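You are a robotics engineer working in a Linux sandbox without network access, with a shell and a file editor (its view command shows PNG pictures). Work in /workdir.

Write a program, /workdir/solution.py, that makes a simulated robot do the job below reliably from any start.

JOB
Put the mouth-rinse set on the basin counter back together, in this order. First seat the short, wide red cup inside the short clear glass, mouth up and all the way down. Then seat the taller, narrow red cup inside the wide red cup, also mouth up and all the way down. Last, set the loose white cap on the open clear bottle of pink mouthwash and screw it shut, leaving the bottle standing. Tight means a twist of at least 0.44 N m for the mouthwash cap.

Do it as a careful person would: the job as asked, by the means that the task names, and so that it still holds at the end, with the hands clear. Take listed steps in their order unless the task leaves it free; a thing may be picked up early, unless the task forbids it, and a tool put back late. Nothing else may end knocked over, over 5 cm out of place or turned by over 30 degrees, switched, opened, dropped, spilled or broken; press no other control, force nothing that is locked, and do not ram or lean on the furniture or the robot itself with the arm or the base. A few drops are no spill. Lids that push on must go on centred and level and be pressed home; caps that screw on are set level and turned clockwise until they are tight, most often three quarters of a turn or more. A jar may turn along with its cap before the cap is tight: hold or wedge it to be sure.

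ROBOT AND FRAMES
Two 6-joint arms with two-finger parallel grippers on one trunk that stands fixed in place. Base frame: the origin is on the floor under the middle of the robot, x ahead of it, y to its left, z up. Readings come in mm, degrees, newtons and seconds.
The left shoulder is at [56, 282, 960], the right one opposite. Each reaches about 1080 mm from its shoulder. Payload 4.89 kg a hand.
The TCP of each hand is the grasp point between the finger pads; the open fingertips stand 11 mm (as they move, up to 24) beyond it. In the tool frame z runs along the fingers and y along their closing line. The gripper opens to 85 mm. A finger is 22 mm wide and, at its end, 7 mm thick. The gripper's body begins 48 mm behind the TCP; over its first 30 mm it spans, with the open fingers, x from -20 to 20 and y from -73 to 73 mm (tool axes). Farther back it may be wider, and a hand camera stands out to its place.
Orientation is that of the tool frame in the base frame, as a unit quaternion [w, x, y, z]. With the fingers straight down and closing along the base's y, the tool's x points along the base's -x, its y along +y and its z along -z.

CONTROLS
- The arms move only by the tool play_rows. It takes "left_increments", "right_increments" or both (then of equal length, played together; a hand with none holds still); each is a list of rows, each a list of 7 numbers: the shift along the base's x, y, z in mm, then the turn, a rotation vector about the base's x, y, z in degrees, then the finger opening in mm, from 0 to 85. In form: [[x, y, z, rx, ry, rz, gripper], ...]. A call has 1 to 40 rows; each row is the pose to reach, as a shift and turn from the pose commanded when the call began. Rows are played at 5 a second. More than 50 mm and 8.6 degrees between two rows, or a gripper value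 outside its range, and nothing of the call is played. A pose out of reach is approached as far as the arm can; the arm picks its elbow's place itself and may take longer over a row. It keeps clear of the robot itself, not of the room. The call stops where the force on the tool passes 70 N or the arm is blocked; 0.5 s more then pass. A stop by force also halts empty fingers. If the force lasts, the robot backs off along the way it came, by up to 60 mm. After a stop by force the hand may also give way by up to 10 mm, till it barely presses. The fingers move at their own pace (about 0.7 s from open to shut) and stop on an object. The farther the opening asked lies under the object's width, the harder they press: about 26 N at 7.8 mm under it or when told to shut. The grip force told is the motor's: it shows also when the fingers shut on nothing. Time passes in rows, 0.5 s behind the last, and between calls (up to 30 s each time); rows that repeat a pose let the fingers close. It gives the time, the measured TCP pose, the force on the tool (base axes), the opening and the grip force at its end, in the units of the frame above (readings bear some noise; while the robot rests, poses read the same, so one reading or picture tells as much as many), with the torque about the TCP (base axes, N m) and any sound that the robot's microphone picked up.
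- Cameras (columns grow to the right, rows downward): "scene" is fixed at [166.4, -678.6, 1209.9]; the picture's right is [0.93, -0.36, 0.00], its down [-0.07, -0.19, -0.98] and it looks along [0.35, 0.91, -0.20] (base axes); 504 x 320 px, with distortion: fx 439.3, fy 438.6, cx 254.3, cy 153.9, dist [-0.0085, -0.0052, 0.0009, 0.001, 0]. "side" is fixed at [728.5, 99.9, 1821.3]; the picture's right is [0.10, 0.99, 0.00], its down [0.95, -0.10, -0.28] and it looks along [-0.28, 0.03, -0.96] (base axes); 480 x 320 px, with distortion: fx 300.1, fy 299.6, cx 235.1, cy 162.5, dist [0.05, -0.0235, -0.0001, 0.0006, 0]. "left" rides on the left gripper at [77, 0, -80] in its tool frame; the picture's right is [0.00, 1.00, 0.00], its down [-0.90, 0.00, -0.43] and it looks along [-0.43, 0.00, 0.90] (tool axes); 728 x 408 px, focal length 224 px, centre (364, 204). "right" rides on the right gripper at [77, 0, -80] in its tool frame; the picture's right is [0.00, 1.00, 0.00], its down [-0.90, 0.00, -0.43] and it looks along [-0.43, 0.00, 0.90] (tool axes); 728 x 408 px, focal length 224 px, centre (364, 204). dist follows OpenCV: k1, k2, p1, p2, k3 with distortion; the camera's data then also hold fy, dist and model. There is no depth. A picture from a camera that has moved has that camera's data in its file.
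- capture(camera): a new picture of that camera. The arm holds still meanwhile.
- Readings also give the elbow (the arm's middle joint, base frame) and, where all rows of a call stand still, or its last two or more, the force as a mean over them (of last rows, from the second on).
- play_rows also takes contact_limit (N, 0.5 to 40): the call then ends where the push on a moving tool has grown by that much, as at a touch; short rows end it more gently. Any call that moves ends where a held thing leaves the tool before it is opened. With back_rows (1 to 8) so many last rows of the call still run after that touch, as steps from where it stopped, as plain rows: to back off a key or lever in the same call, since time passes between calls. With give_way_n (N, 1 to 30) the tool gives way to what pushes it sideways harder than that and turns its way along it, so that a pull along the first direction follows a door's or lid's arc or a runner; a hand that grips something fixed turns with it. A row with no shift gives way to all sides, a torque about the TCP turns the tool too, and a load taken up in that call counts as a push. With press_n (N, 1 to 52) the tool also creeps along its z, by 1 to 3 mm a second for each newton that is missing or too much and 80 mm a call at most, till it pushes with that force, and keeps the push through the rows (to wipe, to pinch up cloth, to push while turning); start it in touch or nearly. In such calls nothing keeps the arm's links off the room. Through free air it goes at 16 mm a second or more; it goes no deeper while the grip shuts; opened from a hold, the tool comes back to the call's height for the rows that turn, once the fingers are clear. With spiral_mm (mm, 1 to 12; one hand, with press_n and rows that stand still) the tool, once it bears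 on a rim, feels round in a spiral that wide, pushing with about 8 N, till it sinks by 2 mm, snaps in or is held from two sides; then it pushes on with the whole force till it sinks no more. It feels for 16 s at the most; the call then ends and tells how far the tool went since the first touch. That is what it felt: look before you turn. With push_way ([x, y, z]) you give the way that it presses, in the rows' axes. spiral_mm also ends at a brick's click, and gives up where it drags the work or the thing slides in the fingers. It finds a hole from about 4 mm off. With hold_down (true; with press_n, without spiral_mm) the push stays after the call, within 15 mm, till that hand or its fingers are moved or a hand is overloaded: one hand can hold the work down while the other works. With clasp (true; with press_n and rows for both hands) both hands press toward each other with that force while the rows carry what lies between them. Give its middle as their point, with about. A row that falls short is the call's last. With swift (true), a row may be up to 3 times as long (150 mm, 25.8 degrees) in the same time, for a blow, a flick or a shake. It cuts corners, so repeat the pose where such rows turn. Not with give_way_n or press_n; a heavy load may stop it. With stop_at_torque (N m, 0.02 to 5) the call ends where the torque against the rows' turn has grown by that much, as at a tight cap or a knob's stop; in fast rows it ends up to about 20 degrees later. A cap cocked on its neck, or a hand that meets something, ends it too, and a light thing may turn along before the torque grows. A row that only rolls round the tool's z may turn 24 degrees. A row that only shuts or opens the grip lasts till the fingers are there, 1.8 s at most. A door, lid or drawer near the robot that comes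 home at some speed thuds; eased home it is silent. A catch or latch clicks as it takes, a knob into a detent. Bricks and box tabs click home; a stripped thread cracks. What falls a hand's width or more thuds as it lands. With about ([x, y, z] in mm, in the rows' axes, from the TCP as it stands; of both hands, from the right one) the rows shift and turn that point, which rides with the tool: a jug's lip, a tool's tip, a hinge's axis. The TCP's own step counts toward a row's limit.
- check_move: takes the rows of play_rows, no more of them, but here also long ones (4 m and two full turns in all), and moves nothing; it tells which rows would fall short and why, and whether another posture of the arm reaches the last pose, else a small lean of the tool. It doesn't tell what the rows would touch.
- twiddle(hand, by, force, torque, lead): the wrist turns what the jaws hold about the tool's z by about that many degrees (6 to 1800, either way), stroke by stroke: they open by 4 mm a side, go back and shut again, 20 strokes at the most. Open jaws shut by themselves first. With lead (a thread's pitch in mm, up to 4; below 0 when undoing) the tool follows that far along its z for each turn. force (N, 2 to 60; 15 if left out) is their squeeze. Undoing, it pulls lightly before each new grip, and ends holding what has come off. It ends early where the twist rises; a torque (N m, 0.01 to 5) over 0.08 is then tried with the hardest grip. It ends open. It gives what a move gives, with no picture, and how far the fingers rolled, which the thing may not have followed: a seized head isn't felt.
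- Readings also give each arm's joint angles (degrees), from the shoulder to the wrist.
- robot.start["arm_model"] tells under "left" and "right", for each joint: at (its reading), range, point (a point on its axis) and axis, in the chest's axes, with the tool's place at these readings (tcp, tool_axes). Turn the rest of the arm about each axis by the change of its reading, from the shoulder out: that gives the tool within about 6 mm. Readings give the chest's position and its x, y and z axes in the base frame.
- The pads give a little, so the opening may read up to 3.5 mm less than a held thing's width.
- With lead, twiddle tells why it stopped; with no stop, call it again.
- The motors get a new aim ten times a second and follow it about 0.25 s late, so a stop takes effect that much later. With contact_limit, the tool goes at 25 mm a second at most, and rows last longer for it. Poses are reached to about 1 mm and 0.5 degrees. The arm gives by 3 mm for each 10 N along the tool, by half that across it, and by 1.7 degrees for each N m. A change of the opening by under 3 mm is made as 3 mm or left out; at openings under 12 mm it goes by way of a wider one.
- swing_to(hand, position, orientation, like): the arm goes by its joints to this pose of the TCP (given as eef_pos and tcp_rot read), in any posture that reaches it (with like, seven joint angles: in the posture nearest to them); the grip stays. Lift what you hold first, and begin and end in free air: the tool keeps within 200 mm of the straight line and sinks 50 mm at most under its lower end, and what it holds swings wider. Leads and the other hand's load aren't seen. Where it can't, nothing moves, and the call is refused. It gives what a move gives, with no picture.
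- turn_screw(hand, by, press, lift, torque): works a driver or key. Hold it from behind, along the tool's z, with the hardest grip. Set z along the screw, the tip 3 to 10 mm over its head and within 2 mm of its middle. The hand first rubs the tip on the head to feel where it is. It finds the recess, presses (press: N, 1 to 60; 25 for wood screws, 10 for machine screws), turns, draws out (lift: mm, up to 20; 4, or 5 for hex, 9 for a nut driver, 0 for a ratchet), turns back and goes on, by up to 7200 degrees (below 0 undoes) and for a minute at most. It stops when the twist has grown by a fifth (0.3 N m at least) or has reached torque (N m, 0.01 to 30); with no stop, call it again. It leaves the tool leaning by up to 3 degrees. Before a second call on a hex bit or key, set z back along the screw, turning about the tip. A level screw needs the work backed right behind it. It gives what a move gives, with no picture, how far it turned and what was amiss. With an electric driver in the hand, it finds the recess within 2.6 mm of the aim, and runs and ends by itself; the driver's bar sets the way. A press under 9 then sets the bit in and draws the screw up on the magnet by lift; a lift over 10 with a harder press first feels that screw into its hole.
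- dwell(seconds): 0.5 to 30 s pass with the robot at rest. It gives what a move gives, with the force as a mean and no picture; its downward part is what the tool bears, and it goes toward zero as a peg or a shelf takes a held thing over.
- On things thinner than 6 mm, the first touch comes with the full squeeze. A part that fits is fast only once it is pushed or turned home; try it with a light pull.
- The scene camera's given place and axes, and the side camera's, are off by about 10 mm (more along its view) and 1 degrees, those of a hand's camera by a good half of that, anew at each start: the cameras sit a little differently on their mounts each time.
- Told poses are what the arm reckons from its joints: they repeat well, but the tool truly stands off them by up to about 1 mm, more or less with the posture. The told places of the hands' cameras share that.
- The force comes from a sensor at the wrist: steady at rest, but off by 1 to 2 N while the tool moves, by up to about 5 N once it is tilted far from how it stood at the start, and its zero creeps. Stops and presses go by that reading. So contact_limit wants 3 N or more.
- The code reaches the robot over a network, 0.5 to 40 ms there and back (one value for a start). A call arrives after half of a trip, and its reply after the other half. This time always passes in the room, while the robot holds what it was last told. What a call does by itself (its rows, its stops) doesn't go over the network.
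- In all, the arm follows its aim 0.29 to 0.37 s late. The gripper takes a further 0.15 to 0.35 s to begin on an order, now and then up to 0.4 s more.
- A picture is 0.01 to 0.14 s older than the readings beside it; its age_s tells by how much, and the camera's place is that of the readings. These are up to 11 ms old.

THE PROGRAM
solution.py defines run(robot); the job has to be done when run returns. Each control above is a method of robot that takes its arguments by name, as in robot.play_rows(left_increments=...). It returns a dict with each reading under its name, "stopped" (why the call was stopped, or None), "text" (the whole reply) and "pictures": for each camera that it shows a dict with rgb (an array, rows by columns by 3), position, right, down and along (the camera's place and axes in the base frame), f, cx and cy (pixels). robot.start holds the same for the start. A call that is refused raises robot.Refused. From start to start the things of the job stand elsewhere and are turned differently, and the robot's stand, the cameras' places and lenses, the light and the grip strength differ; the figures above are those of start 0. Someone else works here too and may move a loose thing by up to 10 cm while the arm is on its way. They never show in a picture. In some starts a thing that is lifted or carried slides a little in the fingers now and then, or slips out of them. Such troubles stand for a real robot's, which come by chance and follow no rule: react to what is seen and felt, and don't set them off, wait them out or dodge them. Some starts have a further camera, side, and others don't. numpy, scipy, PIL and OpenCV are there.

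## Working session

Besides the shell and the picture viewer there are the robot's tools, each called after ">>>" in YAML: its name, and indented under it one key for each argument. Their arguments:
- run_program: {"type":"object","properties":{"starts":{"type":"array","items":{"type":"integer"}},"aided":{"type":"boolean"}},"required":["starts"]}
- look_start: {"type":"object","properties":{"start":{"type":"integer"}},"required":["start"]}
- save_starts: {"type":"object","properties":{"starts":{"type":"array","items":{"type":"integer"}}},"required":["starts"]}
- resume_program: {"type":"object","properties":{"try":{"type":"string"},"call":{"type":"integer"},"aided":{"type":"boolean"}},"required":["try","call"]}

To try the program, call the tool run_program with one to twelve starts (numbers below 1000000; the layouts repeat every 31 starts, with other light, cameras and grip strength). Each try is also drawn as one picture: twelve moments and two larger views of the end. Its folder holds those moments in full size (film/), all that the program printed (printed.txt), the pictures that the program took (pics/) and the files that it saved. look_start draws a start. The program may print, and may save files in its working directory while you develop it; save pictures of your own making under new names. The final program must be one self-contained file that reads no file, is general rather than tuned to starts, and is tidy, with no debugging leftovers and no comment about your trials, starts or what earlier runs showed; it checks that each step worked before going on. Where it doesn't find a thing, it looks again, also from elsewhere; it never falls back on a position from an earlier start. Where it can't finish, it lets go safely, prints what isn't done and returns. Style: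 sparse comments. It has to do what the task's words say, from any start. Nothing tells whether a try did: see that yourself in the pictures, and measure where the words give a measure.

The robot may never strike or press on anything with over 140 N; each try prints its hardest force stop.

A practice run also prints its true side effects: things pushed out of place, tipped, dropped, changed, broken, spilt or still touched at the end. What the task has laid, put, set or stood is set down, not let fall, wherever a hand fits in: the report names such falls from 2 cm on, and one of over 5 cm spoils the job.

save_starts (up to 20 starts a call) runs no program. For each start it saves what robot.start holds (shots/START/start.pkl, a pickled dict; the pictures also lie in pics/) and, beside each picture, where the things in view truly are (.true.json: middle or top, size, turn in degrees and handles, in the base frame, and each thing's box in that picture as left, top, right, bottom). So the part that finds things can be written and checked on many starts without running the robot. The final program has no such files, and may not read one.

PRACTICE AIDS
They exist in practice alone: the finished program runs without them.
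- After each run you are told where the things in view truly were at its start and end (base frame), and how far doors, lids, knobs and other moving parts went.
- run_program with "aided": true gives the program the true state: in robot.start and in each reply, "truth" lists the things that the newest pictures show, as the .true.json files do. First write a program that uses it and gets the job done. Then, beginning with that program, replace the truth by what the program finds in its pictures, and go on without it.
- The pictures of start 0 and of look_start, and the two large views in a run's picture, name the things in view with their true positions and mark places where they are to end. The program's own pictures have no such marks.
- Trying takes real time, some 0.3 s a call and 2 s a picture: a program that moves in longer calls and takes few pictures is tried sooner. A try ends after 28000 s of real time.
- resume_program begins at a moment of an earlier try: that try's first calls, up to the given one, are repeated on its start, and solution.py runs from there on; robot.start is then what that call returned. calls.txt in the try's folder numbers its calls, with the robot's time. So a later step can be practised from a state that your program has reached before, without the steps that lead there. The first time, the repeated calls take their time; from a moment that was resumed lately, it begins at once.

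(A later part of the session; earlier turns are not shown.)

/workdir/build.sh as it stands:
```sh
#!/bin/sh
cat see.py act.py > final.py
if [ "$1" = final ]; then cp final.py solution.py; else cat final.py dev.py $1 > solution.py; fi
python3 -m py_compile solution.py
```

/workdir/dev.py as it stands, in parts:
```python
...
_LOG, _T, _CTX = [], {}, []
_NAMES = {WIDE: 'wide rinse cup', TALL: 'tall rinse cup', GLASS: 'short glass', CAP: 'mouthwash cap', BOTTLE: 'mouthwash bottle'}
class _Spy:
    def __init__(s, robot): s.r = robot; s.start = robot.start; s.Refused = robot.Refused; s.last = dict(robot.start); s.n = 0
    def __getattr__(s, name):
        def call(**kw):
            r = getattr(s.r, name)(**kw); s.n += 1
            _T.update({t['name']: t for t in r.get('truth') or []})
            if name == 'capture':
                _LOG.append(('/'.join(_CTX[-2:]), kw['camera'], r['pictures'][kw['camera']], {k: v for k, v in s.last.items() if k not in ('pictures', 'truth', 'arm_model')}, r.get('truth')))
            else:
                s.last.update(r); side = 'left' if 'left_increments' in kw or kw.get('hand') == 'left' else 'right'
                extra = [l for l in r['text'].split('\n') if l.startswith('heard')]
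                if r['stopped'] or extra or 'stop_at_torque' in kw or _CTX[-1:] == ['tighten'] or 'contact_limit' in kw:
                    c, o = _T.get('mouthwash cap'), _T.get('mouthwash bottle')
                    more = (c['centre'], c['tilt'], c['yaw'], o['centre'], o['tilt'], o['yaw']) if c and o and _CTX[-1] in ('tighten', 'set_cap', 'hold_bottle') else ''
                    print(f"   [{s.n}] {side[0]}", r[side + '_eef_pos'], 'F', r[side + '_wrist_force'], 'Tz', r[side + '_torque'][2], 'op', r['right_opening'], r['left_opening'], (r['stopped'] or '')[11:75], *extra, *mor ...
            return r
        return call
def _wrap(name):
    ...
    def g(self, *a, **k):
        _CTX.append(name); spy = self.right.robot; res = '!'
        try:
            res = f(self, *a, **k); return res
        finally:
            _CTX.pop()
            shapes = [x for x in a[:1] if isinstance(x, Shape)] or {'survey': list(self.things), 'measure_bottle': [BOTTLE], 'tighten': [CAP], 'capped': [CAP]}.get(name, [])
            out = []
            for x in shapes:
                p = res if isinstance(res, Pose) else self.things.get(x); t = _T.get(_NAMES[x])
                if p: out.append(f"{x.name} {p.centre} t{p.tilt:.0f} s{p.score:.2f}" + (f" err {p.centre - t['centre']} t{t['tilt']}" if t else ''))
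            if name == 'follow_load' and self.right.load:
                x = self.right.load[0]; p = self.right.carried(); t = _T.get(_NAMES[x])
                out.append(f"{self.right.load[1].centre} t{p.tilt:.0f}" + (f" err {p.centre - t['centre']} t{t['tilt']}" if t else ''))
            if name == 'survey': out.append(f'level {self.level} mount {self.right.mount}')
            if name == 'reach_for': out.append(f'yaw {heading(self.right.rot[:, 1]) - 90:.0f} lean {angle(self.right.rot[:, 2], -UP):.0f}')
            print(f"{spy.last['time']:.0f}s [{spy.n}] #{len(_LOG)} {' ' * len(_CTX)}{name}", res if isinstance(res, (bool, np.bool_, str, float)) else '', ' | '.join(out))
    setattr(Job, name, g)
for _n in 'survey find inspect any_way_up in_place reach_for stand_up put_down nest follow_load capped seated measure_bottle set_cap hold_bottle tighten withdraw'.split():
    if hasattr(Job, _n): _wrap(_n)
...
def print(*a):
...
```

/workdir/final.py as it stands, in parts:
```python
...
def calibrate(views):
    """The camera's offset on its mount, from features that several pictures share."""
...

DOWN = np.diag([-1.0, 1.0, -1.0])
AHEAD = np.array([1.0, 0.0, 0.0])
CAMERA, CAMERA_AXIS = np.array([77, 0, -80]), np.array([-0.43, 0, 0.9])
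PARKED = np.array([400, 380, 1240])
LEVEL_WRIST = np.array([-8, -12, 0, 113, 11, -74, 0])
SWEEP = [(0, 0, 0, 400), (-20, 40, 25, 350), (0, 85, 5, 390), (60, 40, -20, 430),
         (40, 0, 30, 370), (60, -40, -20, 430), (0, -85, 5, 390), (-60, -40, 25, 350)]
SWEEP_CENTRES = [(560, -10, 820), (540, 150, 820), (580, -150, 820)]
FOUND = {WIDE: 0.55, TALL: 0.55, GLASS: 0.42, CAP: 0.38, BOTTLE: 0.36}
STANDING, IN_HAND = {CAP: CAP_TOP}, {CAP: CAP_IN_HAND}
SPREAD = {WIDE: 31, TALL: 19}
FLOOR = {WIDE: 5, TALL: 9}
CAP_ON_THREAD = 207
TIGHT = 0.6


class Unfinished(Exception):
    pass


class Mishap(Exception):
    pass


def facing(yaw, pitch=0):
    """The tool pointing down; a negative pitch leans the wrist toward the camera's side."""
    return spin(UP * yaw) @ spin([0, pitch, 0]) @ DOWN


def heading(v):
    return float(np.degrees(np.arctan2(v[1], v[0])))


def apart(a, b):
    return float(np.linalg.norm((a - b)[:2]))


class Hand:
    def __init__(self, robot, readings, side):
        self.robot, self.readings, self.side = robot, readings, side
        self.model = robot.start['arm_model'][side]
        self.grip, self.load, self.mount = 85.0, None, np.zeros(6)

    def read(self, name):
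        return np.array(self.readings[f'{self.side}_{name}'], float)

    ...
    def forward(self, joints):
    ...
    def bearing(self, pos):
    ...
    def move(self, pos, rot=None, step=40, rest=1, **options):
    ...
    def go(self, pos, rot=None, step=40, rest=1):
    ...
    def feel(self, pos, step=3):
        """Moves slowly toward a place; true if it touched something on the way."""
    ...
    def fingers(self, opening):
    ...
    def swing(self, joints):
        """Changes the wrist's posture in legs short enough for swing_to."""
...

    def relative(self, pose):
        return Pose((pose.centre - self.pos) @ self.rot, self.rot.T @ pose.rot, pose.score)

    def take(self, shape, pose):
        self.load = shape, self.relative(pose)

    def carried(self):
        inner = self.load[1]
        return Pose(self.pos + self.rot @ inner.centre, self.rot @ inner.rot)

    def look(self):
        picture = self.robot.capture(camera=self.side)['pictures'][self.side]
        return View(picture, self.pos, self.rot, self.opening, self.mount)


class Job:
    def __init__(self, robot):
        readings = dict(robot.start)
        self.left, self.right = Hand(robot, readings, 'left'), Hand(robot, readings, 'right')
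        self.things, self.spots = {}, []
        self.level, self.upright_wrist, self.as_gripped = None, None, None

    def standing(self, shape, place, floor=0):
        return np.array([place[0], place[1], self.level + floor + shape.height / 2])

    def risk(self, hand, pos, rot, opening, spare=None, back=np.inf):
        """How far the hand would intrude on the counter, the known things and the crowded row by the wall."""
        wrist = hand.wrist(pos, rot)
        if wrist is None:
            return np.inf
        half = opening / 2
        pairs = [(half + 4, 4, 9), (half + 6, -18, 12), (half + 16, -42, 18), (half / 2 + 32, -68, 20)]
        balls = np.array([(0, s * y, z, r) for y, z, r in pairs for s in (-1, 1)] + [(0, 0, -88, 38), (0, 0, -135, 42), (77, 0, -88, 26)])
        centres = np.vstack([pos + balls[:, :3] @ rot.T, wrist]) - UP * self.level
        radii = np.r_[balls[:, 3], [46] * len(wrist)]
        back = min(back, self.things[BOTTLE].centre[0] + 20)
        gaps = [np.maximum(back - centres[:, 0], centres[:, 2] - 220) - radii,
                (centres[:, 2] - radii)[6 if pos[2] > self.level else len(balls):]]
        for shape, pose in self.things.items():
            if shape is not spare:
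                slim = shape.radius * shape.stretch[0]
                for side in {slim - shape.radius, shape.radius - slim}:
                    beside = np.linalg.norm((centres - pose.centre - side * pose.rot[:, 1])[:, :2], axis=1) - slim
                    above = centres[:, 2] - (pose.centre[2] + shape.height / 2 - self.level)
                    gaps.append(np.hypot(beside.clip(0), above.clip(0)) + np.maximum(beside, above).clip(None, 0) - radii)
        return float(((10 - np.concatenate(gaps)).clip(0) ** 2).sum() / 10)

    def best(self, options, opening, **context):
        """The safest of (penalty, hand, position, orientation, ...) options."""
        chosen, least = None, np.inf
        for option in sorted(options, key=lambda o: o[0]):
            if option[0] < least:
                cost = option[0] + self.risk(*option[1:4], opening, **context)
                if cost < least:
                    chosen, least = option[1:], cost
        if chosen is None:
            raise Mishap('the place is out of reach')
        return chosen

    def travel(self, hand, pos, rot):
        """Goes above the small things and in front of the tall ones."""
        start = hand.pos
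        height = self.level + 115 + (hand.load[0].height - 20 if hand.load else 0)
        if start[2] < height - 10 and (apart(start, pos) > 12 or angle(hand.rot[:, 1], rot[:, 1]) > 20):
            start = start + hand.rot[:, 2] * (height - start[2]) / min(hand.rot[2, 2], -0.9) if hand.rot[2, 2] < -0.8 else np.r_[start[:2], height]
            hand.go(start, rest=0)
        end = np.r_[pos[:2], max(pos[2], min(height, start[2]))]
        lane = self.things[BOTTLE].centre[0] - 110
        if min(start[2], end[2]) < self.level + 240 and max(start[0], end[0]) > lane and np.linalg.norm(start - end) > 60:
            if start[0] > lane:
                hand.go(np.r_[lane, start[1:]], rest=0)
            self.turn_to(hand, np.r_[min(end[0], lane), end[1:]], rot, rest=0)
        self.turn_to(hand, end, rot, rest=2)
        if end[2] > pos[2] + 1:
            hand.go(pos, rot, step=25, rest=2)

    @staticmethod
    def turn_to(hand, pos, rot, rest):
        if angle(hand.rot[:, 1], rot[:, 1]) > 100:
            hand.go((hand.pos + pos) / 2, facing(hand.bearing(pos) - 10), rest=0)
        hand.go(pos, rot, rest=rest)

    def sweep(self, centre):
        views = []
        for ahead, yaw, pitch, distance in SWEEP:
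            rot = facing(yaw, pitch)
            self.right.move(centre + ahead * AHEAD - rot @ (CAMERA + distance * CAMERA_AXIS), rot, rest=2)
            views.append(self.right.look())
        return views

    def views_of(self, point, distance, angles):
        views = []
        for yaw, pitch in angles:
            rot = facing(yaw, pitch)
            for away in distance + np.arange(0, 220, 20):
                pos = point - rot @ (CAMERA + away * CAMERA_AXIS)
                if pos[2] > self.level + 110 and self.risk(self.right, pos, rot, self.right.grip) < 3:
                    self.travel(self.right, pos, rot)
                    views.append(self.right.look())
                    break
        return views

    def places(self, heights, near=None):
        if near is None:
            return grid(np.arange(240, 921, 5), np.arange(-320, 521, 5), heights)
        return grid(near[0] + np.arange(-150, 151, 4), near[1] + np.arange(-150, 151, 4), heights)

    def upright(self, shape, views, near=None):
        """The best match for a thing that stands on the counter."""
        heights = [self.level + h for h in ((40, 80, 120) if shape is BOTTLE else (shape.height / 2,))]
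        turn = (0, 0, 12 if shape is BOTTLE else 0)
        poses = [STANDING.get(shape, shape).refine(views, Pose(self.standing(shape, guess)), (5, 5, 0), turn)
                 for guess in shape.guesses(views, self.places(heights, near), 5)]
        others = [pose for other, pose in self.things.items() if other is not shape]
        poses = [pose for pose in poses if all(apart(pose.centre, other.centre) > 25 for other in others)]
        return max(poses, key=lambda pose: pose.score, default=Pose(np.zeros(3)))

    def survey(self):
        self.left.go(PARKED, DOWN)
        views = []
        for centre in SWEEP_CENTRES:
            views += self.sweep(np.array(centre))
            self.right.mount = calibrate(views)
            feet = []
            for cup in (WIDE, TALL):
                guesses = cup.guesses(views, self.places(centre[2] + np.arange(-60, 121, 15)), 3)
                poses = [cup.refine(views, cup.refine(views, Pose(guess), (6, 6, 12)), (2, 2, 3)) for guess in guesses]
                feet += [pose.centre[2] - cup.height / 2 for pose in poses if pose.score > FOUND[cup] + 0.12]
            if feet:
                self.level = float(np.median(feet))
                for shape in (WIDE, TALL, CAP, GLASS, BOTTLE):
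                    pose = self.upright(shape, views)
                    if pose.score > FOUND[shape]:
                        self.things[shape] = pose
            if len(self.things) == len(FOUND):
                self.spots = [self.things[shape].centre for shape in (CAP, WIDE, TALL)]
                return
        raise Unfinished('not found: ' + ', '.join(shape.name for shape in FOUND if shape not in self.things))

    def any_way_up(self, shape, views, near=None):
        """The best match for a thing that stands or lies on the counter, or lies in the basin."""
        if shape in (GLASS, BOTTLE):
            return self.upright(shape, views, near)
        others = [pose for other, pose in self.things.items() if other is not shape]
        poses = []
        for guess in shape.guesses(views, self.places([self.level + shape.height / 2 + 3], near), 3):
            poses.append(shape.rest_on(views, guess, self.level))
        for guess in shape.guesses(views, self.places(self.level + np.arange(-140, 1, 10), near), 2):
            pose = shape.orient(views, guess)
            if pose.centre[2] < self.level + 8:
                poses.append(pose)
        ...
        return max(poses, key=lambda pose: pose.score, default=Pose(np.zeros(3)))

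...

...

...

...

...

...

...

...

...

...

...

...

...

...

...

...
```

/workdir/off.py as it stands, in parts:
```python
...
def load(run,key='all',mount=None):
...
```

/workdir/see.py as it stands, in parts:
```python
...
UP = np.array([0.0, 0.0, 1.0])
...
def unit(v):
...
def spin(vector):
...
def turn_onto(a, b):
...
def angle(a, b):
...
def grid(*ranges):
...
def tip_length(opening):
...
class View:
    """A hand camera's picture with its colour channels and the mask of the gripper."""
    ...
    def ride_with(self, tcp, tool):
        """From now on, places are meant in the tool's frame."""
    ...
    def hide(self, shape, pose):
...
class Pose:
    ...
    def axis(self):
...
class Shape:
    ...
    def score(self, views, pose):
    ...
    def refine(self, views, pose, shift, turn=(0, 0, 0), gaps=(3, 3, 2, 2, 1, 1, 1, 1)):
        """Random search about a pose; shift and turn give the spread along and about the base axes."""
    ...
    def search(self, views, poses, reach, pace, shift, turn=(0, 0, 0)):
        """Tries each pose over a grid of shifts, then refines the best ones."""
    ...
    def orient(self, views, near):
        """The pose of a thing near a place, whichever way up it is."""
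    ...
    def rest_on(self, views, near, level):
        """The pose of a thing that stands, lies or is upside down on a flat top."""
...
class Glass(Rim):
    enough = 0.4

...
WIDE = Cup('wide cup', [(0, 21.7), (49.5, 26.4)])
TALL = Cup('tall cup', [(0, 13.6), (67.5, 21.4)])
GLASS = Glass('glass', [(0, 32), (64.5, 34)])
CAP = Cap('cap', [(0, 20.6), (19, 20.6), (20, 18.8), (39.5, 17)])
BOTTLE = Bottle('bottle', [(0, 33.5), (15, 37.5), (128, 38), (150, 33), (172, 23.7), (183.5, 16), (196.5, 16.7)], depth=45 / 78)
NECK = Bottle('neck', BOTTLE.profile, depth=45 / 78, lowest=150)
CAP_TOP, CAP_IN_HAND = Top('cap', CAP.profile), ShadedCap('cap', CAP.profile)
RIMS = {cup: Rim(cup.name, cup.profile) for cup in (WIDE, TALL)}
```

```bash
cd /workdir && sed -i 's/    enough = 0.4$/    enough = 0.33/' see.py && python3 - <<'EOF'
s=open('act.py').read()
head=s[:s.index("DOWN = np.diag")]
body='''DOWN = np.diag([-1.0, 1.0, -1.0])
AHEAD = np.array([1.0, 0.0, 0.0])
CAMERA, CAMERA_AXIS = np.array([77, 0, -80]), np.array([-0.43, 0, 0.9])
# Balls (x, y, z, radius) in the tool frame: the gripper's body, its camera, and the box opposite the camera.
HAND_BALLS = [(0, 0, -88, 38), (0, 0, -135, 42), (85, 0, -108, 30), (-44, 0, -114, 28)]
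PARKED = np.array([400, 380, 1240])
LEVEL_WRIST = np.array([-8, -12, 0, 113, 11, -74, 0])
# Shift ahead, yaw, pitch and distance of each view of a sweep.
SWEEP = [(0, 0, 0, 400), (-20, 40, 25, 350), (0, 85, 5, 390), (60, 40, -20, 430),
         (40, 0, 30, 370), (60, -40, -20, 430), (0, -85, 5, 390), (-60, -40, 25, 350)]
SWEEP_CENTRES = np.array([(560, -10, 820), (540, 150, 820), (580, -150, 820)])
THINGS = (WIDE, TALL, CAP, GLASS, BOTTLE)
STANDING, IN_HAND = {CAP: CAP_TOP}, {CAP: CAP_IN_HAND}
# The opening that holds a cup from inside, and how high its foot stands once it is nested.
SPREAD, FLOOR = {WIDE: 31, TALL: 19}, {WIDE: 5, TALL: 9}
CAP_ON_THREAD, LEAD = 207, 3
TIGHT, TIGHT_ENOUGH = 0.58, 0.48


class Unfinished(Exception):
    pass


class Mishap(Exception):
    pass


def facing(yaw, pitch=0):
    """The tool pointing down; a negative pitch leans the wrist toward the camera's side."""
    return spin(UP * yaw) @ spin([0, pitch, 0]) @ DOWN


def heading(v):
    return float(np.degrees(np.arctan2(v[1], v[0])))


def apart(a, b):
    return float(np.linalg.norm((a - b)[:2]))


def surest(poses):
    return max(poses, key=lambda pose: pose.score, default=Pose(np.zeros(3)))


'''
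hand=s[s.index("class Hand:"):s.index("class Job:")]
hand=hand.replace("self.grip, self.load, self.mount = 85.0, None, np.zeros(6)","self.grip, self.mount = 85.0, np.zeros(6)\n        self.load, self.inner = None, None")
hand=hand[:hand.index("    def relative(self")]+'''    def take(self, shape, pose):
        self.load, self.inner = shape, Pose((pose.centre - self.pos) @ self.rot, self.rot.T @ pose.rot)

    def carried(self):
        return Pose(self.pos + self.rot @ self.inner.centre, self.rot @ self.inner.rot)

    def release(self):
        from_inside = self.grip == SPREAD.get(self.load)
        self.load = None
        self.fingers(0 if from_inside else min(85, self.opening + 21))

    def look(self):
        picture = self.robot.capture(camera=self.side)['pictures'][self.side]
        return View(picture, self.pos, self.rot, self.opening, self.mount)


'''
job='''class Job:
    def __init__(self, robot):
        readings = dict(robot.start)
        self.left, self.right = Hand(robot, readings, 'left'), Hand(robot, readings, 'right')
        self.things, self.spots = {}, []
        self.level, self.load_seen, self.holding_bottle = None, None, False

    def standing(self, shape, place, floor=0):
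        return np.array([place[0], place[1], self.level + floor + shape.height / 2])

    # Moving about

    def risk(self, hand, pos, rot, opening, spare=None, back=np.inf):
        """How far the hand would intrude on the counter, the known things and the crowded row by the wall."""
        wrist = hand.wrist(pos, rot)
        if wrist is None:
            return np.inf
        half = opening / 2
        pairs = [(half + 4, 4, 9), (half + 6, -18, 12), (half + 16, -42, 18), (half / 2 + 32, -68, 20)]
        balls = np.array([(0, s * y, z, r) for y, z, r in pairs for s in (-1, 1)] + HAND_BALLS)
        centres = np.vstack([pos + balls[:, :3] @ rot.T, wrist]) - UP * self.level
        radii = np.r_[balls[:, 3], [46] * len(wrist)]
        back = min(back, self.things[BOTTLE].centre[0] + 20)
        gaps = [np.maximum(back - centres[:, 0], centres[:, 2] - 220) - radii,
                (centres[:, 2] - radii)[6 if pos[2] > self.level else len(balls):]]
        for shape, pose in self.things.items():
            if shape is not spare:
                slim = shape.radius * shape.stretch[0]
                for side in {slim - shape.radius, shape.radius - slim}:
                    beside = np.linalg.norm((centres - pose.centre - side * pose.rot[:, 1])[:, :2], axis=1) - slim
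                    above = centres[:, 2] - (pose.centre[2] + shape.height / 2 - self.level)
                    gaps.append(np.hypot(beside.clip(0), above.clip(0)) + np.maximum(beside, above).clip(None, 0) - radii)
        return float(((10 - np.concatenate(gaps)).clip(0) ** 2).sum() / 10)

    def safest(self, options, opening, **context):
        """The best of (penalty, hand, position, orientation, ...) options."""
        chosen, least = None, np.inf
        for option in sorted(options, key=lambda o: o[0]):
            if option[0] < least:
                cost = option[0] + self.risk(*option[1:4], opening, **context)
                if cost < least:
                    chosen, least = option[1:], cost
        if chosen is None:
            raise Mishap('the place is out of reach')
        return chosen

    def travel(self, hand, pos, rot):
        """Goes above the small things and in front of the tall ones."""
        start = hand.pos
        height = self.level + 115 + (hand.load.height - 20 if hand.load else 0)
        if start[2] < height - 10 and (apart(start, pos) > 12 or angle(hand.rot[:, 1], rot[:, 1]) > 20):
            way_out = -hand.rot[:, 2] if hand.rot[2, 2] < -0.8 else UP
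            start = start + way_out * (height - start[2]) / way_out[2]
            hand.go(start, rest=0)
        end = np.r_[pos[:2], max(pos[2], min(height, start[2]))]
        lane = self.things[BOTTLE].centre[0] - 110
        if min(start[2], end[2]) < self.level + 260 and max(start[0], end[0]) > lane and np.linalg.norm(start - end) > 60:
            if start[0] > lane:
                hand.go(np.r_[lane, start[1:]], rest=0)
            self.turn_to(hand, np.r_[min(end[0], lane), end[1:]], rot, rest=0)
        self.turn_to(hand, end, rot, rest=2)
        if end[2] > pos[2] + 1:
            hand.go(pos, rot, step=25, rest=2)

    @staticmethod
    def turn_to(hand, pos, rot, rest):
        if angle(hand.rot[:, 1], rot[:, 1]) > 100:
            hand.go((hand.pos + pos) / 2, facing(hand.bearing(pos) - 10), rest=0)
        hand.go(pos, rot, rest=rest)

    # Finding things

    def sweep(self, centre):
        views = []
        for ahead, yaw, pitch, distance in SWEEP:
            rot = facing(yaw, pitch)
            self.right.move(centre + ahead * AHEAD - rot @ (CAMERA + distance * CAMERA_AXIS), rot, rest=2)
            views.append(self.right.look())
        return views

    def views_of(self, point, distance, angles):
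        views = []
        for yaw, pitch in angles:
            rot = facing(yaw, pitch)
            for away in distance + np.arange(0, 220, 20):
                pos = point - rot @ (CAMERA + away * CAMERA_AXIS)
                if pos[2] > self.level + 110 and self.risk(self.right, pos, rot, self.right.grip) < 3:
                    self.travel(self.right, pos, rot)
                    views.append(self.right.look())
                    break
        return views or [self.right.look()]

    @staticmethod
    def places(heights, near=None):
        if near is None:
            return grid(np.arange(240, 921, 5), np.arange(-320, 521, 5), heights)
        return grid(near[0] + np.arange(-150, 151, 4), near[1] + np.arange(-150, 151, 4), heights)

    def match(self, shape, views, near=None, fallen=False):
        """The best match for a thing that stands on the counter or, if it may have fallen, lies there or in the basin."""
        heights = self.level + np.array((40, 80, 120) if shape is BOTTLE else (shape.height / 2,))
        if fallen:
            poses = [shape.rest_on(views, guess, self.level) for guess in shape.guesses(views, self.places(heights + 3, near), 3)]
            sunk = [shape.orient(views, guess) for guess in shape.guesses(views, self.places(self.level + np.arange(-140, 1, 10), near), 2)]
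            poses += [pose for pose in sunk if pose.centre[2] < self.level + 8]
        else:
            poses = [STANDING.get(shape, shape).refine(views, Pose(self.standing(shape, guess)), (5, 5, 0), (0, 0, 12 * (shape is BOTTLE)))
                     for guess in shape.guesses(views, self.places(heights, near), 5)]
        others = [pose for other, pose in self.things.items() if other is not shape]
        return surest(pose for pose in poses if all(apart(pose.centre, other.centre) > 25 for other in others))

    def survey(self):
        self.left.go(PARKED, DOWN)
        views = []
        for centre in SWEEP_CENTRES:
            views += self.sweep(centre)
            self.right.mount = calibrate(views)
            feet = []
            for cup in (WIDE, TALL):
                guesses = cup.guesses(views, self.places(centre[2] + np.arange(-60, 121, 15)), 3)
                poses = [cup.refine(views, cup.refine(views, Pose(guess), (6, 6, 12)), (2, 2, 3)) for guess in guesses]
                feet += [pose.centre[2] - cup.height / 2 for pose in poses if pose.score > cup.enough + 0.14]
            if feet:
                self.level, self.things = float(np.median(feet)), {}
                for shape in THINGS:
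                    pose = self.match(shape, views)
                    if pose.score > shape.enough:
                        self.things[shape] = pose
            if len(self.things) == len(THINGS):
                self.spots = [self.things[shape].centre for shape in (CAP, WIDE, TALL)]
                return
        raise Unfinished('not found: ' + ', '.join(shape.name for shape in THINGS if shape not in self.things))

    def inspect(self, shape, near):
        views = self.views_of(near, 250, [(0, -10), (70, -5), (35, 15), (-45, -5)])
        pose = self.match(shape, views, near, fallen=shape not in (GLASS, BOTTLE))
        if len(views) < 2 or pose.score < shape.enough:
            return False
        self.things[shape] = pose
        return True

    def find(self, shape):
        """Looks for a thing where it was last seen, then all over the counter."""
        self.right.grip = 85
        last = self.things.get(shape, self.things[GLASS]).centre
        for centre in (None, *SWEEP_CENTRES):
            if centre is None:
                views = self.views_of(np.r_[last[:2], self.level], 330, [(0, 0), (60, -5), (-50, -5), (20, 20)])
            else:
                self.travel(self.right, centre + 280 * UP, DOWN)
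                views = self.sweep(centre)
            pose = self.match(shape, views, fallen=shape not in (GLASS, BOTTLE))
            if pose.score > 0.7 * shape.enough and self.inspect(shape, pose.centre):
                return
        raise Unfinished(f'the {shape.name} is lost')

    def look_again(self, shape):
        """Checks that a standing thing is still in its place, and refines that place."""
        view, model = self.right.look(), STANDING.get(shape, shape)
        if self.right.load:
            view.hide(self.right.load, self.right.carried())
        pose = model.search([view], [self.things[shape]], (9, 9, 0), 3, (2, 2, 0))
        if pose.score < model.enough:
            raise Mishap(f'the {shape.name} is not where it was')
        self.things[shape] = pose

    # Handling

    def reach_for(self, shape, above, opening, stances):
        """Brings the open or shut fingers to a standing thing, looking again on the way down."""
        hand = self.right
        hand.grip = opening
        pos = self.things[shape].centre + UP * above
        _, _, rot = self.safest([(cost, hand, pos, facing(yaw, pitch)) for cost, yaw, pitch in stances], opening, spare=shape)
        self.travel(hand, pos - 105 * rot[:, 2], rot)
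        for distance in (52, 42):
            self.look_again(shape)
            pos = self.things[shape].centre + UP * above
            hand.go(pos - distance * rot[:, 2], rot, step=25, rest=2)
        if hand.feel(pos, step=5) and np.linalg.norm(hand.pos - pos) > 4:
            raise Mishap(f'the fingers met something on the way to the {shape.name}')

    def see_load(self, guess):
        """The load's pose in the tool frame as the camera shows it, and how much better that fits than the guess."""
        hand = self.right
        shape, model, view = hand.load, IN_HAND.get(hand.load, hand.load), hand.look()
        view.ride_with(hand.pos, hand.rot)
        pose = model.search([view], [guess], (8, 0, 12), 2, (1.5, 0.5, 1.5), (0, 3 * (shape is CAP), 0))
        if pose.score < 0.8 * model.enough or (shape is CAP and hand.opening < 25):
            hand.load = None
            raise Mishap(f'the {shape.name} is not in the hand')
        return pose, pose.score - model.score([view], guess)

    def pick_up(self, shape, opening):
        hand = self.right
        hand.fingers(opening)
        hand.take(shape, self.things[shape])
        hand.inner.centre[1] = 0
        self.load_seen, _ = self.see_load(hand.inner)
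        hand.go(hand.pos + 40 * UP, step=15, rest=2)

    def follow_load(self):
        """Allows for a slide in the fingers since the last look."""
        hand, before = self.right, self.load_seen
        now, gain = self.see_load(before)
        if gain > 0.07:
            slid = turn_onto(before.axis, now.axis) if angle(before.axis, now.axis) > 4 else np.eye(3)
            hand.inner, self.load_seen = Pose(hand.inner.centre + now.centre - before.centre, slid @ hand.inner.rot), now

    def placing(self, seat, rot):
        """The hand's pose near an orientation that brings its load upright onto a seat."""
        inner = self.right.inner
        rot = turn_onto(rot @ inner.axis, UP) @ rot
        return seat - rot @ inner.centre, rot

    def stand_up(self, shape):
        """Takes a fallen thing by its sides and sets it on a free spot, turned toward upright."""
        pose = self.things[shape]
        sunk = pose.centre[2] < self.level + 8
        opening = min(85, 2 * shape.radius + 20)
        options = []
        for hand, lean, side, way in itertools.product((self.right, self.left), (0, 15, 30), range(0, 360, 45), (-1, 1)):
            along = spin(UP * side) @ spin([0, lean, 0]) @ -UP
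            across = way * unit(np.cross(along, pose.axis + 0.02 * spin(UP * side) @ AHEAD))
            rot = np.c_[np.cross(across, along), across, along]
            tips = [(x, y, tip_length(2 * shape.radius)) for x in (-11, 11) for y in (-opening / 2 - 7, opening / 2 + 7)]
            lift = max(2, -(tips @ rot[2]).min() - shape.radius + 3)
            _, awkward = self.righting(rot.T @ pose.axis)
            penalty = awkward / 3 + lift + 60 * abs(across[2]) * (not sunk) + 5 * (hand is self.left)
            options.append((penalty, hand, pose.centre - lift * along, rot))
        hand, pos, rot = self.safest(options, opening, spare=shape, back=pose.centre[0] + 40 if sunk else np.inf)
        if hand is self.left:
            self.travel(self.right, PARKED * [1, -0.7, 0.9], DOWN)
        try:
            hand.grip = opening
            self.travel(hand, pos - rot[:, 2] * (self.level + 120 - pos[2]) / -rot[2, 2], rot)
            hand.go(pos - 55 * rot[:, 2], rot, step=25)
            if hand.feel(pos, step=5):
                hand.go(hand.pos - 4 * rot[:, 2])
            hand.fingers(0 if shape is CAP else shape.r.sum() - 1)
            if hand.opening < 25:
                raise Mishap(f'the fingers missed the {shape.name}')
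            hand.take(shape, pose)
            self.put_down(hand)
        finally:
            if hand is self.left:
                self.travel(hand, PARKED, DOWN)
        if not self.inspect(shape, self.things[shape].centre):
            raise Mishap(f'the {shape.name} rolled away')

    @staticmethod
    def righting(axis):
        """The pitch at which to set down a thing with this axis in the tool frame, and how far that is from standing it up."""
        needed = np.degrees(np.arctan2(axis[0], -axis[2]))
        ways = []
        for lacking in (0, 90, -90, 180, -180):
            pitch = np.clip(needed - lacking, -30, 62)
            ways.append((pitch, 2 * abs(needed - lacking - pitch) + (60 + abs(lacking) / 2) * (lacking != 0)))
        return min(ways, key=lambda way: way[1])

    def put_down(self, hand):
        shape, (pitch, _) = hand.load, self.righting(hand.inner.axis)
        options = []
        for rank, spot in enumerate(self.spots):
            crowd = sum(max(0, other.radius + 55 - apart(spot, pose.centre)) for other, pose in self.things.items() if other is not shape)
            for turn in range(-60, 61, 20):
                rot = facing(hand.bearing(spot) + turn, pitch)
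                options.append((10 * rank + 3 * crowd + abs(turn) / 10, hand, self.standing(shape, spot) - rot @ hand.inner.centre, rot))
        _, pos, rot = self.safest(options, hand.opening + 20, spare=shape)
        self.travel(hand, pos + 35 * UP, rot)
        hand.feel(pos - 25 * UP, step=2)
        self.things[shape] = hand.carried()
        hand.release()
        hand.go(hand.pos + 100 * UP, step=25)

    def attempt(self, shape, place, placed):
        """Places a loose thing; after a mishap, finds it, stands it up and begins anew."""
        for retry in range(10):
            try:
                if self.right.load:
                    self.put_down(self.right)
                if retry:
                    if placed(shape):
                        return
                    self.find(shape)
                for _ in range(5):
                    if self.things[shape].tilt < 20 and self.things[shape].centre[2] > self.level + 8:
                        place(shape)
                        if placed(shape):
                            return
                        raise Mishap(f'the {shape.name} does not sit right')
                    self.stand_up(shape)
            except Mishap as mishap:
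                print(f'Looking again, since {mishap}.')
        raise Unfinished(f'the {shape.name} could not be put in its place')

    # The cups

    def cup_seat(self, cup):
        return self.standing(cup, self.things[GLASS].centre, FLOOR[cup])

    def nest(self, cup):
        hand = self.right
        stances = [(abs(yaw) / 10 - pitch, yaw, pitch) for yaw in range(-75, 76, 15) for pitch in (0, -8, -15)]
        self.reach_for(cup, cup.height / 2 + 4, 0, stances)
        self.pick_up(cup, SPREAD[cup])
        turned = {yaw: spin(UP * (yaw + 90 - heading(hand.rot[:, 1]))) @ hand.rot for yaw in range(-90, 91, 15)}
        _, pos, rot = self.safest([(abs(yaw) / 10, hand, *self.placing(self.cup_seat(cup), rot)) for yaw, rot in turned.items()], SPREAD[cup], spare=cup)
        clear = GLASS.height + 10 - FLOOR[cup]
        # From one side, the camera sees the glass past the cup.
        asides = [(apart(hand.pos, pos + way) / 30, hand, pos + way + (clear + 35) * UP, rot) for way in (75 * rot[:, 1], -75 * rot[:, 1])]
        aside = self.safest(asides, SPREAD[cup], spare=cup)
        for _ in range(3):
            self.travel(*aside)
            self.look_again(GLASS)
            pos, rot = self.placing(self.cup_seat(cup), rot)
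            hand.go(pos + (clear + 20) * UP, rot, step=25, rest=2)
            self.follow_load()
            pos, rot = self.placing(self.cup_seat(cup), rot)
            hand.go(pos + clear * UP, rot, step=15)
            hand.feel(pos - 12 * UP, step=2.5)
            if hand.pos[2] < pos[2] + 9:
                self.things[cup] = hand.carried()
                hand.release()
                hand.go(hand.pos - 45 * rot[:, 2], step=10)
                return
            hand.go(pos + (clear + 20) * UP, step=15)
        raise Mishap(f'the {cup.name} does not go in')

    def seated(self, cup):
        """Looks whether the cup's rim stands within the glass, as low as the floor under it allows."""
        for _ in range(2):
            seat = self.cup_seat(cup)
            views = self.views_of(seat + UP * cup.height / 2, 215, [(0, -15), (65, -10), (-55, -10)])
            glass = GLASS.search(views, [self.things[GLASS]], (9, 9, 0), 3, (2, 2, 0))
            rim = RIMS[cup].search(views, [Pose(seat)], (12, 12, 12), 4, (2, 2, 2))
            if glass.score > 0.8 * GLASS.enough:
                self.things[GLASS] = glass
                break
            self.find(GLASS)
        if rim.score < RIMS[cup].enough or abs(rim.centre[2] - seat[2]) > 5 or apart(rim.centre, glass.centre) > 16:
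            return False
        self.things.pop(cup, None)
        return True

    # The cap

    def measure_bottle(self):
        self.right.grip = 70
        for _ in range(3):
            old = self.things[BOTTLE]
            views = self.views_of(old.centre + 65 * UP, 190, [(-60, -8), (-25, -15), (15, -15), (60, -10)])
            body = BOTTLE.search(views, [old], (9, 9, 0), 3, (2, 2, 1), (0, 0, 6))
            neck = NECK.refine(views, body, (2, 2, 1))
            if len(views) > 1 and max(body.score, neck.score) > BOTTLE.enough:
                self.things[BOTTLE] = neck
                return
            self.find(BOTTLE)
        raise Unfinished('the bottle cannot be made out')

    def cap_seat(self):
        return np.r_[self.things[BOTTLE].centre[:2], self.level + CAP_ON_THREAD]

    def cap_stance(self):
        """The yaw and the least lean with which the hand reaches the cap on the bottle through a whole stroke."""
        over = self.cap_seat() + 32 * UP
        yaw = self.right.bearing(over) - 10
        for pitch in (0, -5, -10, -15, -20):
            if all(self.right.wrist(over, facing(yaw + turn, pitch)) is not None for turn in (-45, 45)):
                return yaw, pitch
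        raise Unfinished('the bottle is out of reach')

    def set_cap(self, cap):
        hand = self.right
        self.measure_bottle()
        yaw, pitch = self.cap_stance()
        self.reach_for(cap, 7, 66, [(abs(turn - 15) / 10, turn, pitch) for turn in range(-75, 91, 15)])
        self.pick_up(cap, 0)
        pos, rot = self.placing(self.cap_seat(), facing(yaw + 20, pitch))
        before = pos + 95 * unit((hand.pos - pos) * [1, 1, 0])
        self.travel(hand, np.r_[before[:2], self.level + 135], rot)
        hand.go(before + 34 * UP, rot, rest=2)
        self.follow_load()
        for shift in [np.zeros(3)] * 2 + [spin(UP * way) @ AHEAD * 2.5 for way in (0, 180, 90, 270)]:
            seat = self.cap_seat() + shift
            hand.go(*self.placing(seat + 22 * UP, rot), step=25, rest=2)
            self.follow_load()
            pos, rot = self.placing(seat, rot)
            hand.go(pos + 16 * UP, rot, rest=2)
            hand.feel(pos - 12 * UP, step=1.5)
            if abs(hand.pos[2] - pos[2]) > 3:
                self.follow_load()
            if hand.carried().centre[2] < seat[2] + 5:
                hand.release()
                hand.go(hand.pos + 50 * UP - 25 * spin(UP * yaw) @ AHEAD, facing(yaw, -12), step=15)
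                return
            hand.go(hand.pos + 12 * UP, step=5)
        raise Mishap('the cap does not go onto the neck')

    def capped(self, cap=CAP):
        """Looks whether the cap sits level on the neck."""
        seat = self.cap_seat()
        self.right.grip = 70
        views = self.views_of(seat, 150, [(-45, -10), (0, -15), (55, -10)])
        top = CAP_TOP.search(views, [Pose(seat)], (16, 16, 12), 4, (2, 2, 2))
        pose = cap.refine(views, top, (1, 1, 1), (3, 3, 0))
        if top.score < 0.8 * CAP_TOP.enough or abs(pose.centre[2] - seat[2]) > 12 or pose.tilt > 10:
            return False
        self.things[cap] = pose
        self.things[BOTTLE].centre[:2] = pose.centre[:2]
        return True

    def hold_bottle(self):
        """The left hand takes the bottle across its width, sloping so that it passes over the cups."""
        hand = self.left
        hand.swing(LEVEL_WRIST)
        for _ in range(3):
            bottle = self.things[BOTTLE]
            rot = spin(UP * (heading(bottle.rot[:, 0]) - 5)) @ spin([0, 14, 0]) @ np.array([[0, 0, 1], [0, -1, 0], [1, 0, 0]])
            pos = np.r_[bottle.centre[:2], self.level + 127] + 7 * rot[:, 2]
            hand.grip = 85
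            hand.go(pos - 130 * rot[:, 2] + 90 * UP, rot)
            hand.go(pos - 70 * rot[:, 2], rot, step=25, rest=2)
            self.holding_bottle = True
            if not hand.feel(pos, step=5) or np.linalg.norm(hand.pos - pos) < 6:
                hand.fingers(0)
                if hand.opening > 68:
                    return
            self.free_bottle()
            self.measure_bottle()
        raise Unfinished('the bottle cannot be held')

    def free_bottle(self):
        hand = self.left
        hand.fingers(85)
        hand.go(hand.pos - 110 * hand.rot[:, 2], step=20)
        hand.go(hand.pos + 110 * UP)
        hand.go(*hand.forward(LEVEL_WRIST)[:2])
        self.holding_bottle = False

    def tighten(self):
        """Turns the cap stroke by stroke, and returns the twist that it took."""
        hand = self.right
        if not self.capped():
            raise Unfinished('the cap is not on the neck')
        yaw, pitch = self.cap_stance()
        pos, rot = self.cap_seat() + 7 * UP, facing(yaw + 45, pitch)
        hand.grip = 60
        hand.go(pos + 45 * UP - 12 * spin(UP * yaw) @ AHEAD, facing(yaw + 45, pitch - 5))
        hand.go(pos + 28 * UP, rot, step=10)
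        hand.feel(pos, step=5)
        twist = 0
        for _ in range(8):
            hand.fingers(0)
            if hand.opening < 30 or self.left.opening < 60:
                raise Unfinished('the cap or the bottle is not held')
            zero = hand.read('torque')[2]
            if hand.twist(90, 4, press_n=5, push_way=[0, 0, -1], stop_at_torque=0.25):
                for _ in range(10):
                    hand.twist(3, 1.5)
                    twist = max(twist, hand.read('torque')[2] - zero)
                    if twist > TIGHT:
                        break
                if twist > TIGHT_ENOUGH:
                    return twist
            hand.fingers(56)
            hand.go(pos, rot, rest=2)
        raise Unfinished('the cap does not get tight')

    def withdraw(self):
        """Sets down what is held and takes both hands away."""
        hand = self.right
        for carrier in (hand, self.left):
            if carrier.load:
                self.put_down(carrier)
        if self.holding_bottle:
            hand.fingers(62)
            hand.go(hand.pos + 22 * UP, step=10, rest=0)
            hand.go(hand.pos + [-30, -10, 28], step=15, rest=0)
            hand.go(hand.pos + [-130, -130, 60], facing(0))
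            self.free_bottle()

    def shut_bottle(self):
        self.attempt(CAP, self.set_cap, self.capped)
        self.hold_bottle()
        twist = self.tighten()
        self.withdraw()
        if not self.capped():
            raise Unfinished('the cap is not on the bottle')
        print(f'The cap is shut with {twist:.2f} N m.')

    def check_cups(self):
        if not self.seated(TALL):
            raise Unfinished('the cups are no longer seated')

    def rest(self):
        self.withdraw()
        if BOTTLE in self.things:
            self.travel(self.right, PARKED * [1.1, -0.4, 0.9], DOWN)


def run(robot):
    job = Job(robot)
    steps = {'find the things': job.survey,
             'seat the wide cup': lambda: job.attempt(WIDE, job.nest, job.seated),
             'seat the tall cup': lambda: job.attempt(TALL, job.nest, job.seated),
             'shut the bottle': job.shut_bottle,
             'check the cups': job.check_cups}
    troubles = (Unfinished, Mishap, robot.Refused)
    try:
        for name in list(steps):
            steps[name]()
            del steps[name]
    except troubles as trouble:
        print(f'Stopped, since {trouble}. Not done: {", ".join(steps)}.')
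    try:
        job.rest()
    except troubles as trouble:
        print(f'The hands are not quite clear, since {trouble}.')
'''
open('act.py','w').write(head+body+hand+job)

s=open('dev.py').read()
s=s.replace("x = self.right.load[0]","x = self.right.load").replace("self.right.load[1].centre","self.right.inner.centre")
s=s.replace("'survey find inspect any_way_up in_place reach_for stand_up put_down nest follow_load capped seated measure_bottle set_cap hold_bottle tighten withdraw'","'survey find inspect look_again reach_for stand_up put_down nest follow_load capped seated measure_bottle set_cap hold_bottle tighten withdraw'")
s=s.replace("p = res if isinstance(res, Pose) else self.things.get(x); t = _T.get(_NAMES[x])","x = x if x in self.things else GLASS; p = self.things.get(x); t = _T.get(_NAMES[x])")
s=s.replace("""                extra = [l""","""                h = s.job.right if hasattr(s, 'job') else None
                if h and h.load and _NAMES[h.load] in [t['name'] for t in r.get('truth') or []]:
                    t = _T[_NAMES[h.load]]; w, x, y, z = r['right_tcp_rot']
                    inner = (np.array(t['centre']) - r['right_eef_pos']) @ Rotation.from_quat([x, y, z, w]).as_matrix()
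                    if s.inner is not None and np.linalg.norm(inner - s.inner) > 2.2: print(f'  SLID [{s.n}]', s.inner, inner, 'tilt', t['tilt'])
                    s.inner = inner
                else: s.inner = None
                extra = [l""")
s=s.replace("s.n = 0","s.n = 0; s.inner = None")
s=s.replace("""    def __getattr__(s, name):
""","""    def __getattr__(s, name):
        if name == 'job': raise AttributeError
""")
s=s.replace("spy = self.right.robot;","spy = self.right.robot; spy.job = self;")
open('dev.py','w').write(s)
EOF
cat > rep.sh <<'EOF'
#!/bin/sh
# compact report of a dev run: rep.sh NNN [tail lines]
for d in runs/$1_*; do echo "== $d"; grep -v -e 'look_again  ' -e '^   \[' -e ' nest ' -e 'survey' -e 'withdraw' -e 'set_cap  ' -e 'hold_bottle  ' $d/dev.txt | sed 's/  */ /g' | cut -c1-120; grep -e heard -e blocked -e 'left the tool' $d/dev.txt | cut -c1-200; done
EOF
./build.sh; python3 - <<'EOF'
import sys; sys.path.insert(0,'/workdir')
import final, numpy as np
for n in range(-180,181,15):
    a=np.radians(n); print(n, [round(float(x)) for x in final.Job.righting(np.array([np.sin(a),0,-np.cos(a)]))], end='; ')
EOF
```

```text
-180 [0, 150]; -165 [15, 150]; -150 [30, 150]; -135 [-30, 135]; -120 [-30, 105]; -105 [-15, 105]; -90 [0, 105]; -75 [-30, 90]; -60 [-30, 60]; -45 [-30, 30]; -30 [-30, 0]; -15 [-15, 0]; 0 [0, 0]; 15 [15, 0]; 30 [30, 0]; 45 [45, 0]; 60 [60, 0]; 75 [62, 26]; 90 [62, 56]; 105 [62, 86]; 120 [30, 105]; 135 [45, 105]; 150 [60, 105]; 165 [62, 131]; 180 [0, 150]; 
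```

```bash
cd /workdir && sed -i 's/for lacking in (0, 90, -90, 180, -180):/for lacking in (0, 90, -90):/; s/ + (60 + abs(lacking) \/ 2) \* (lacking != 0)))/ + 105 * (lacking != 0)))/' act.py && ./build.sh
```

```text
(no output)
```

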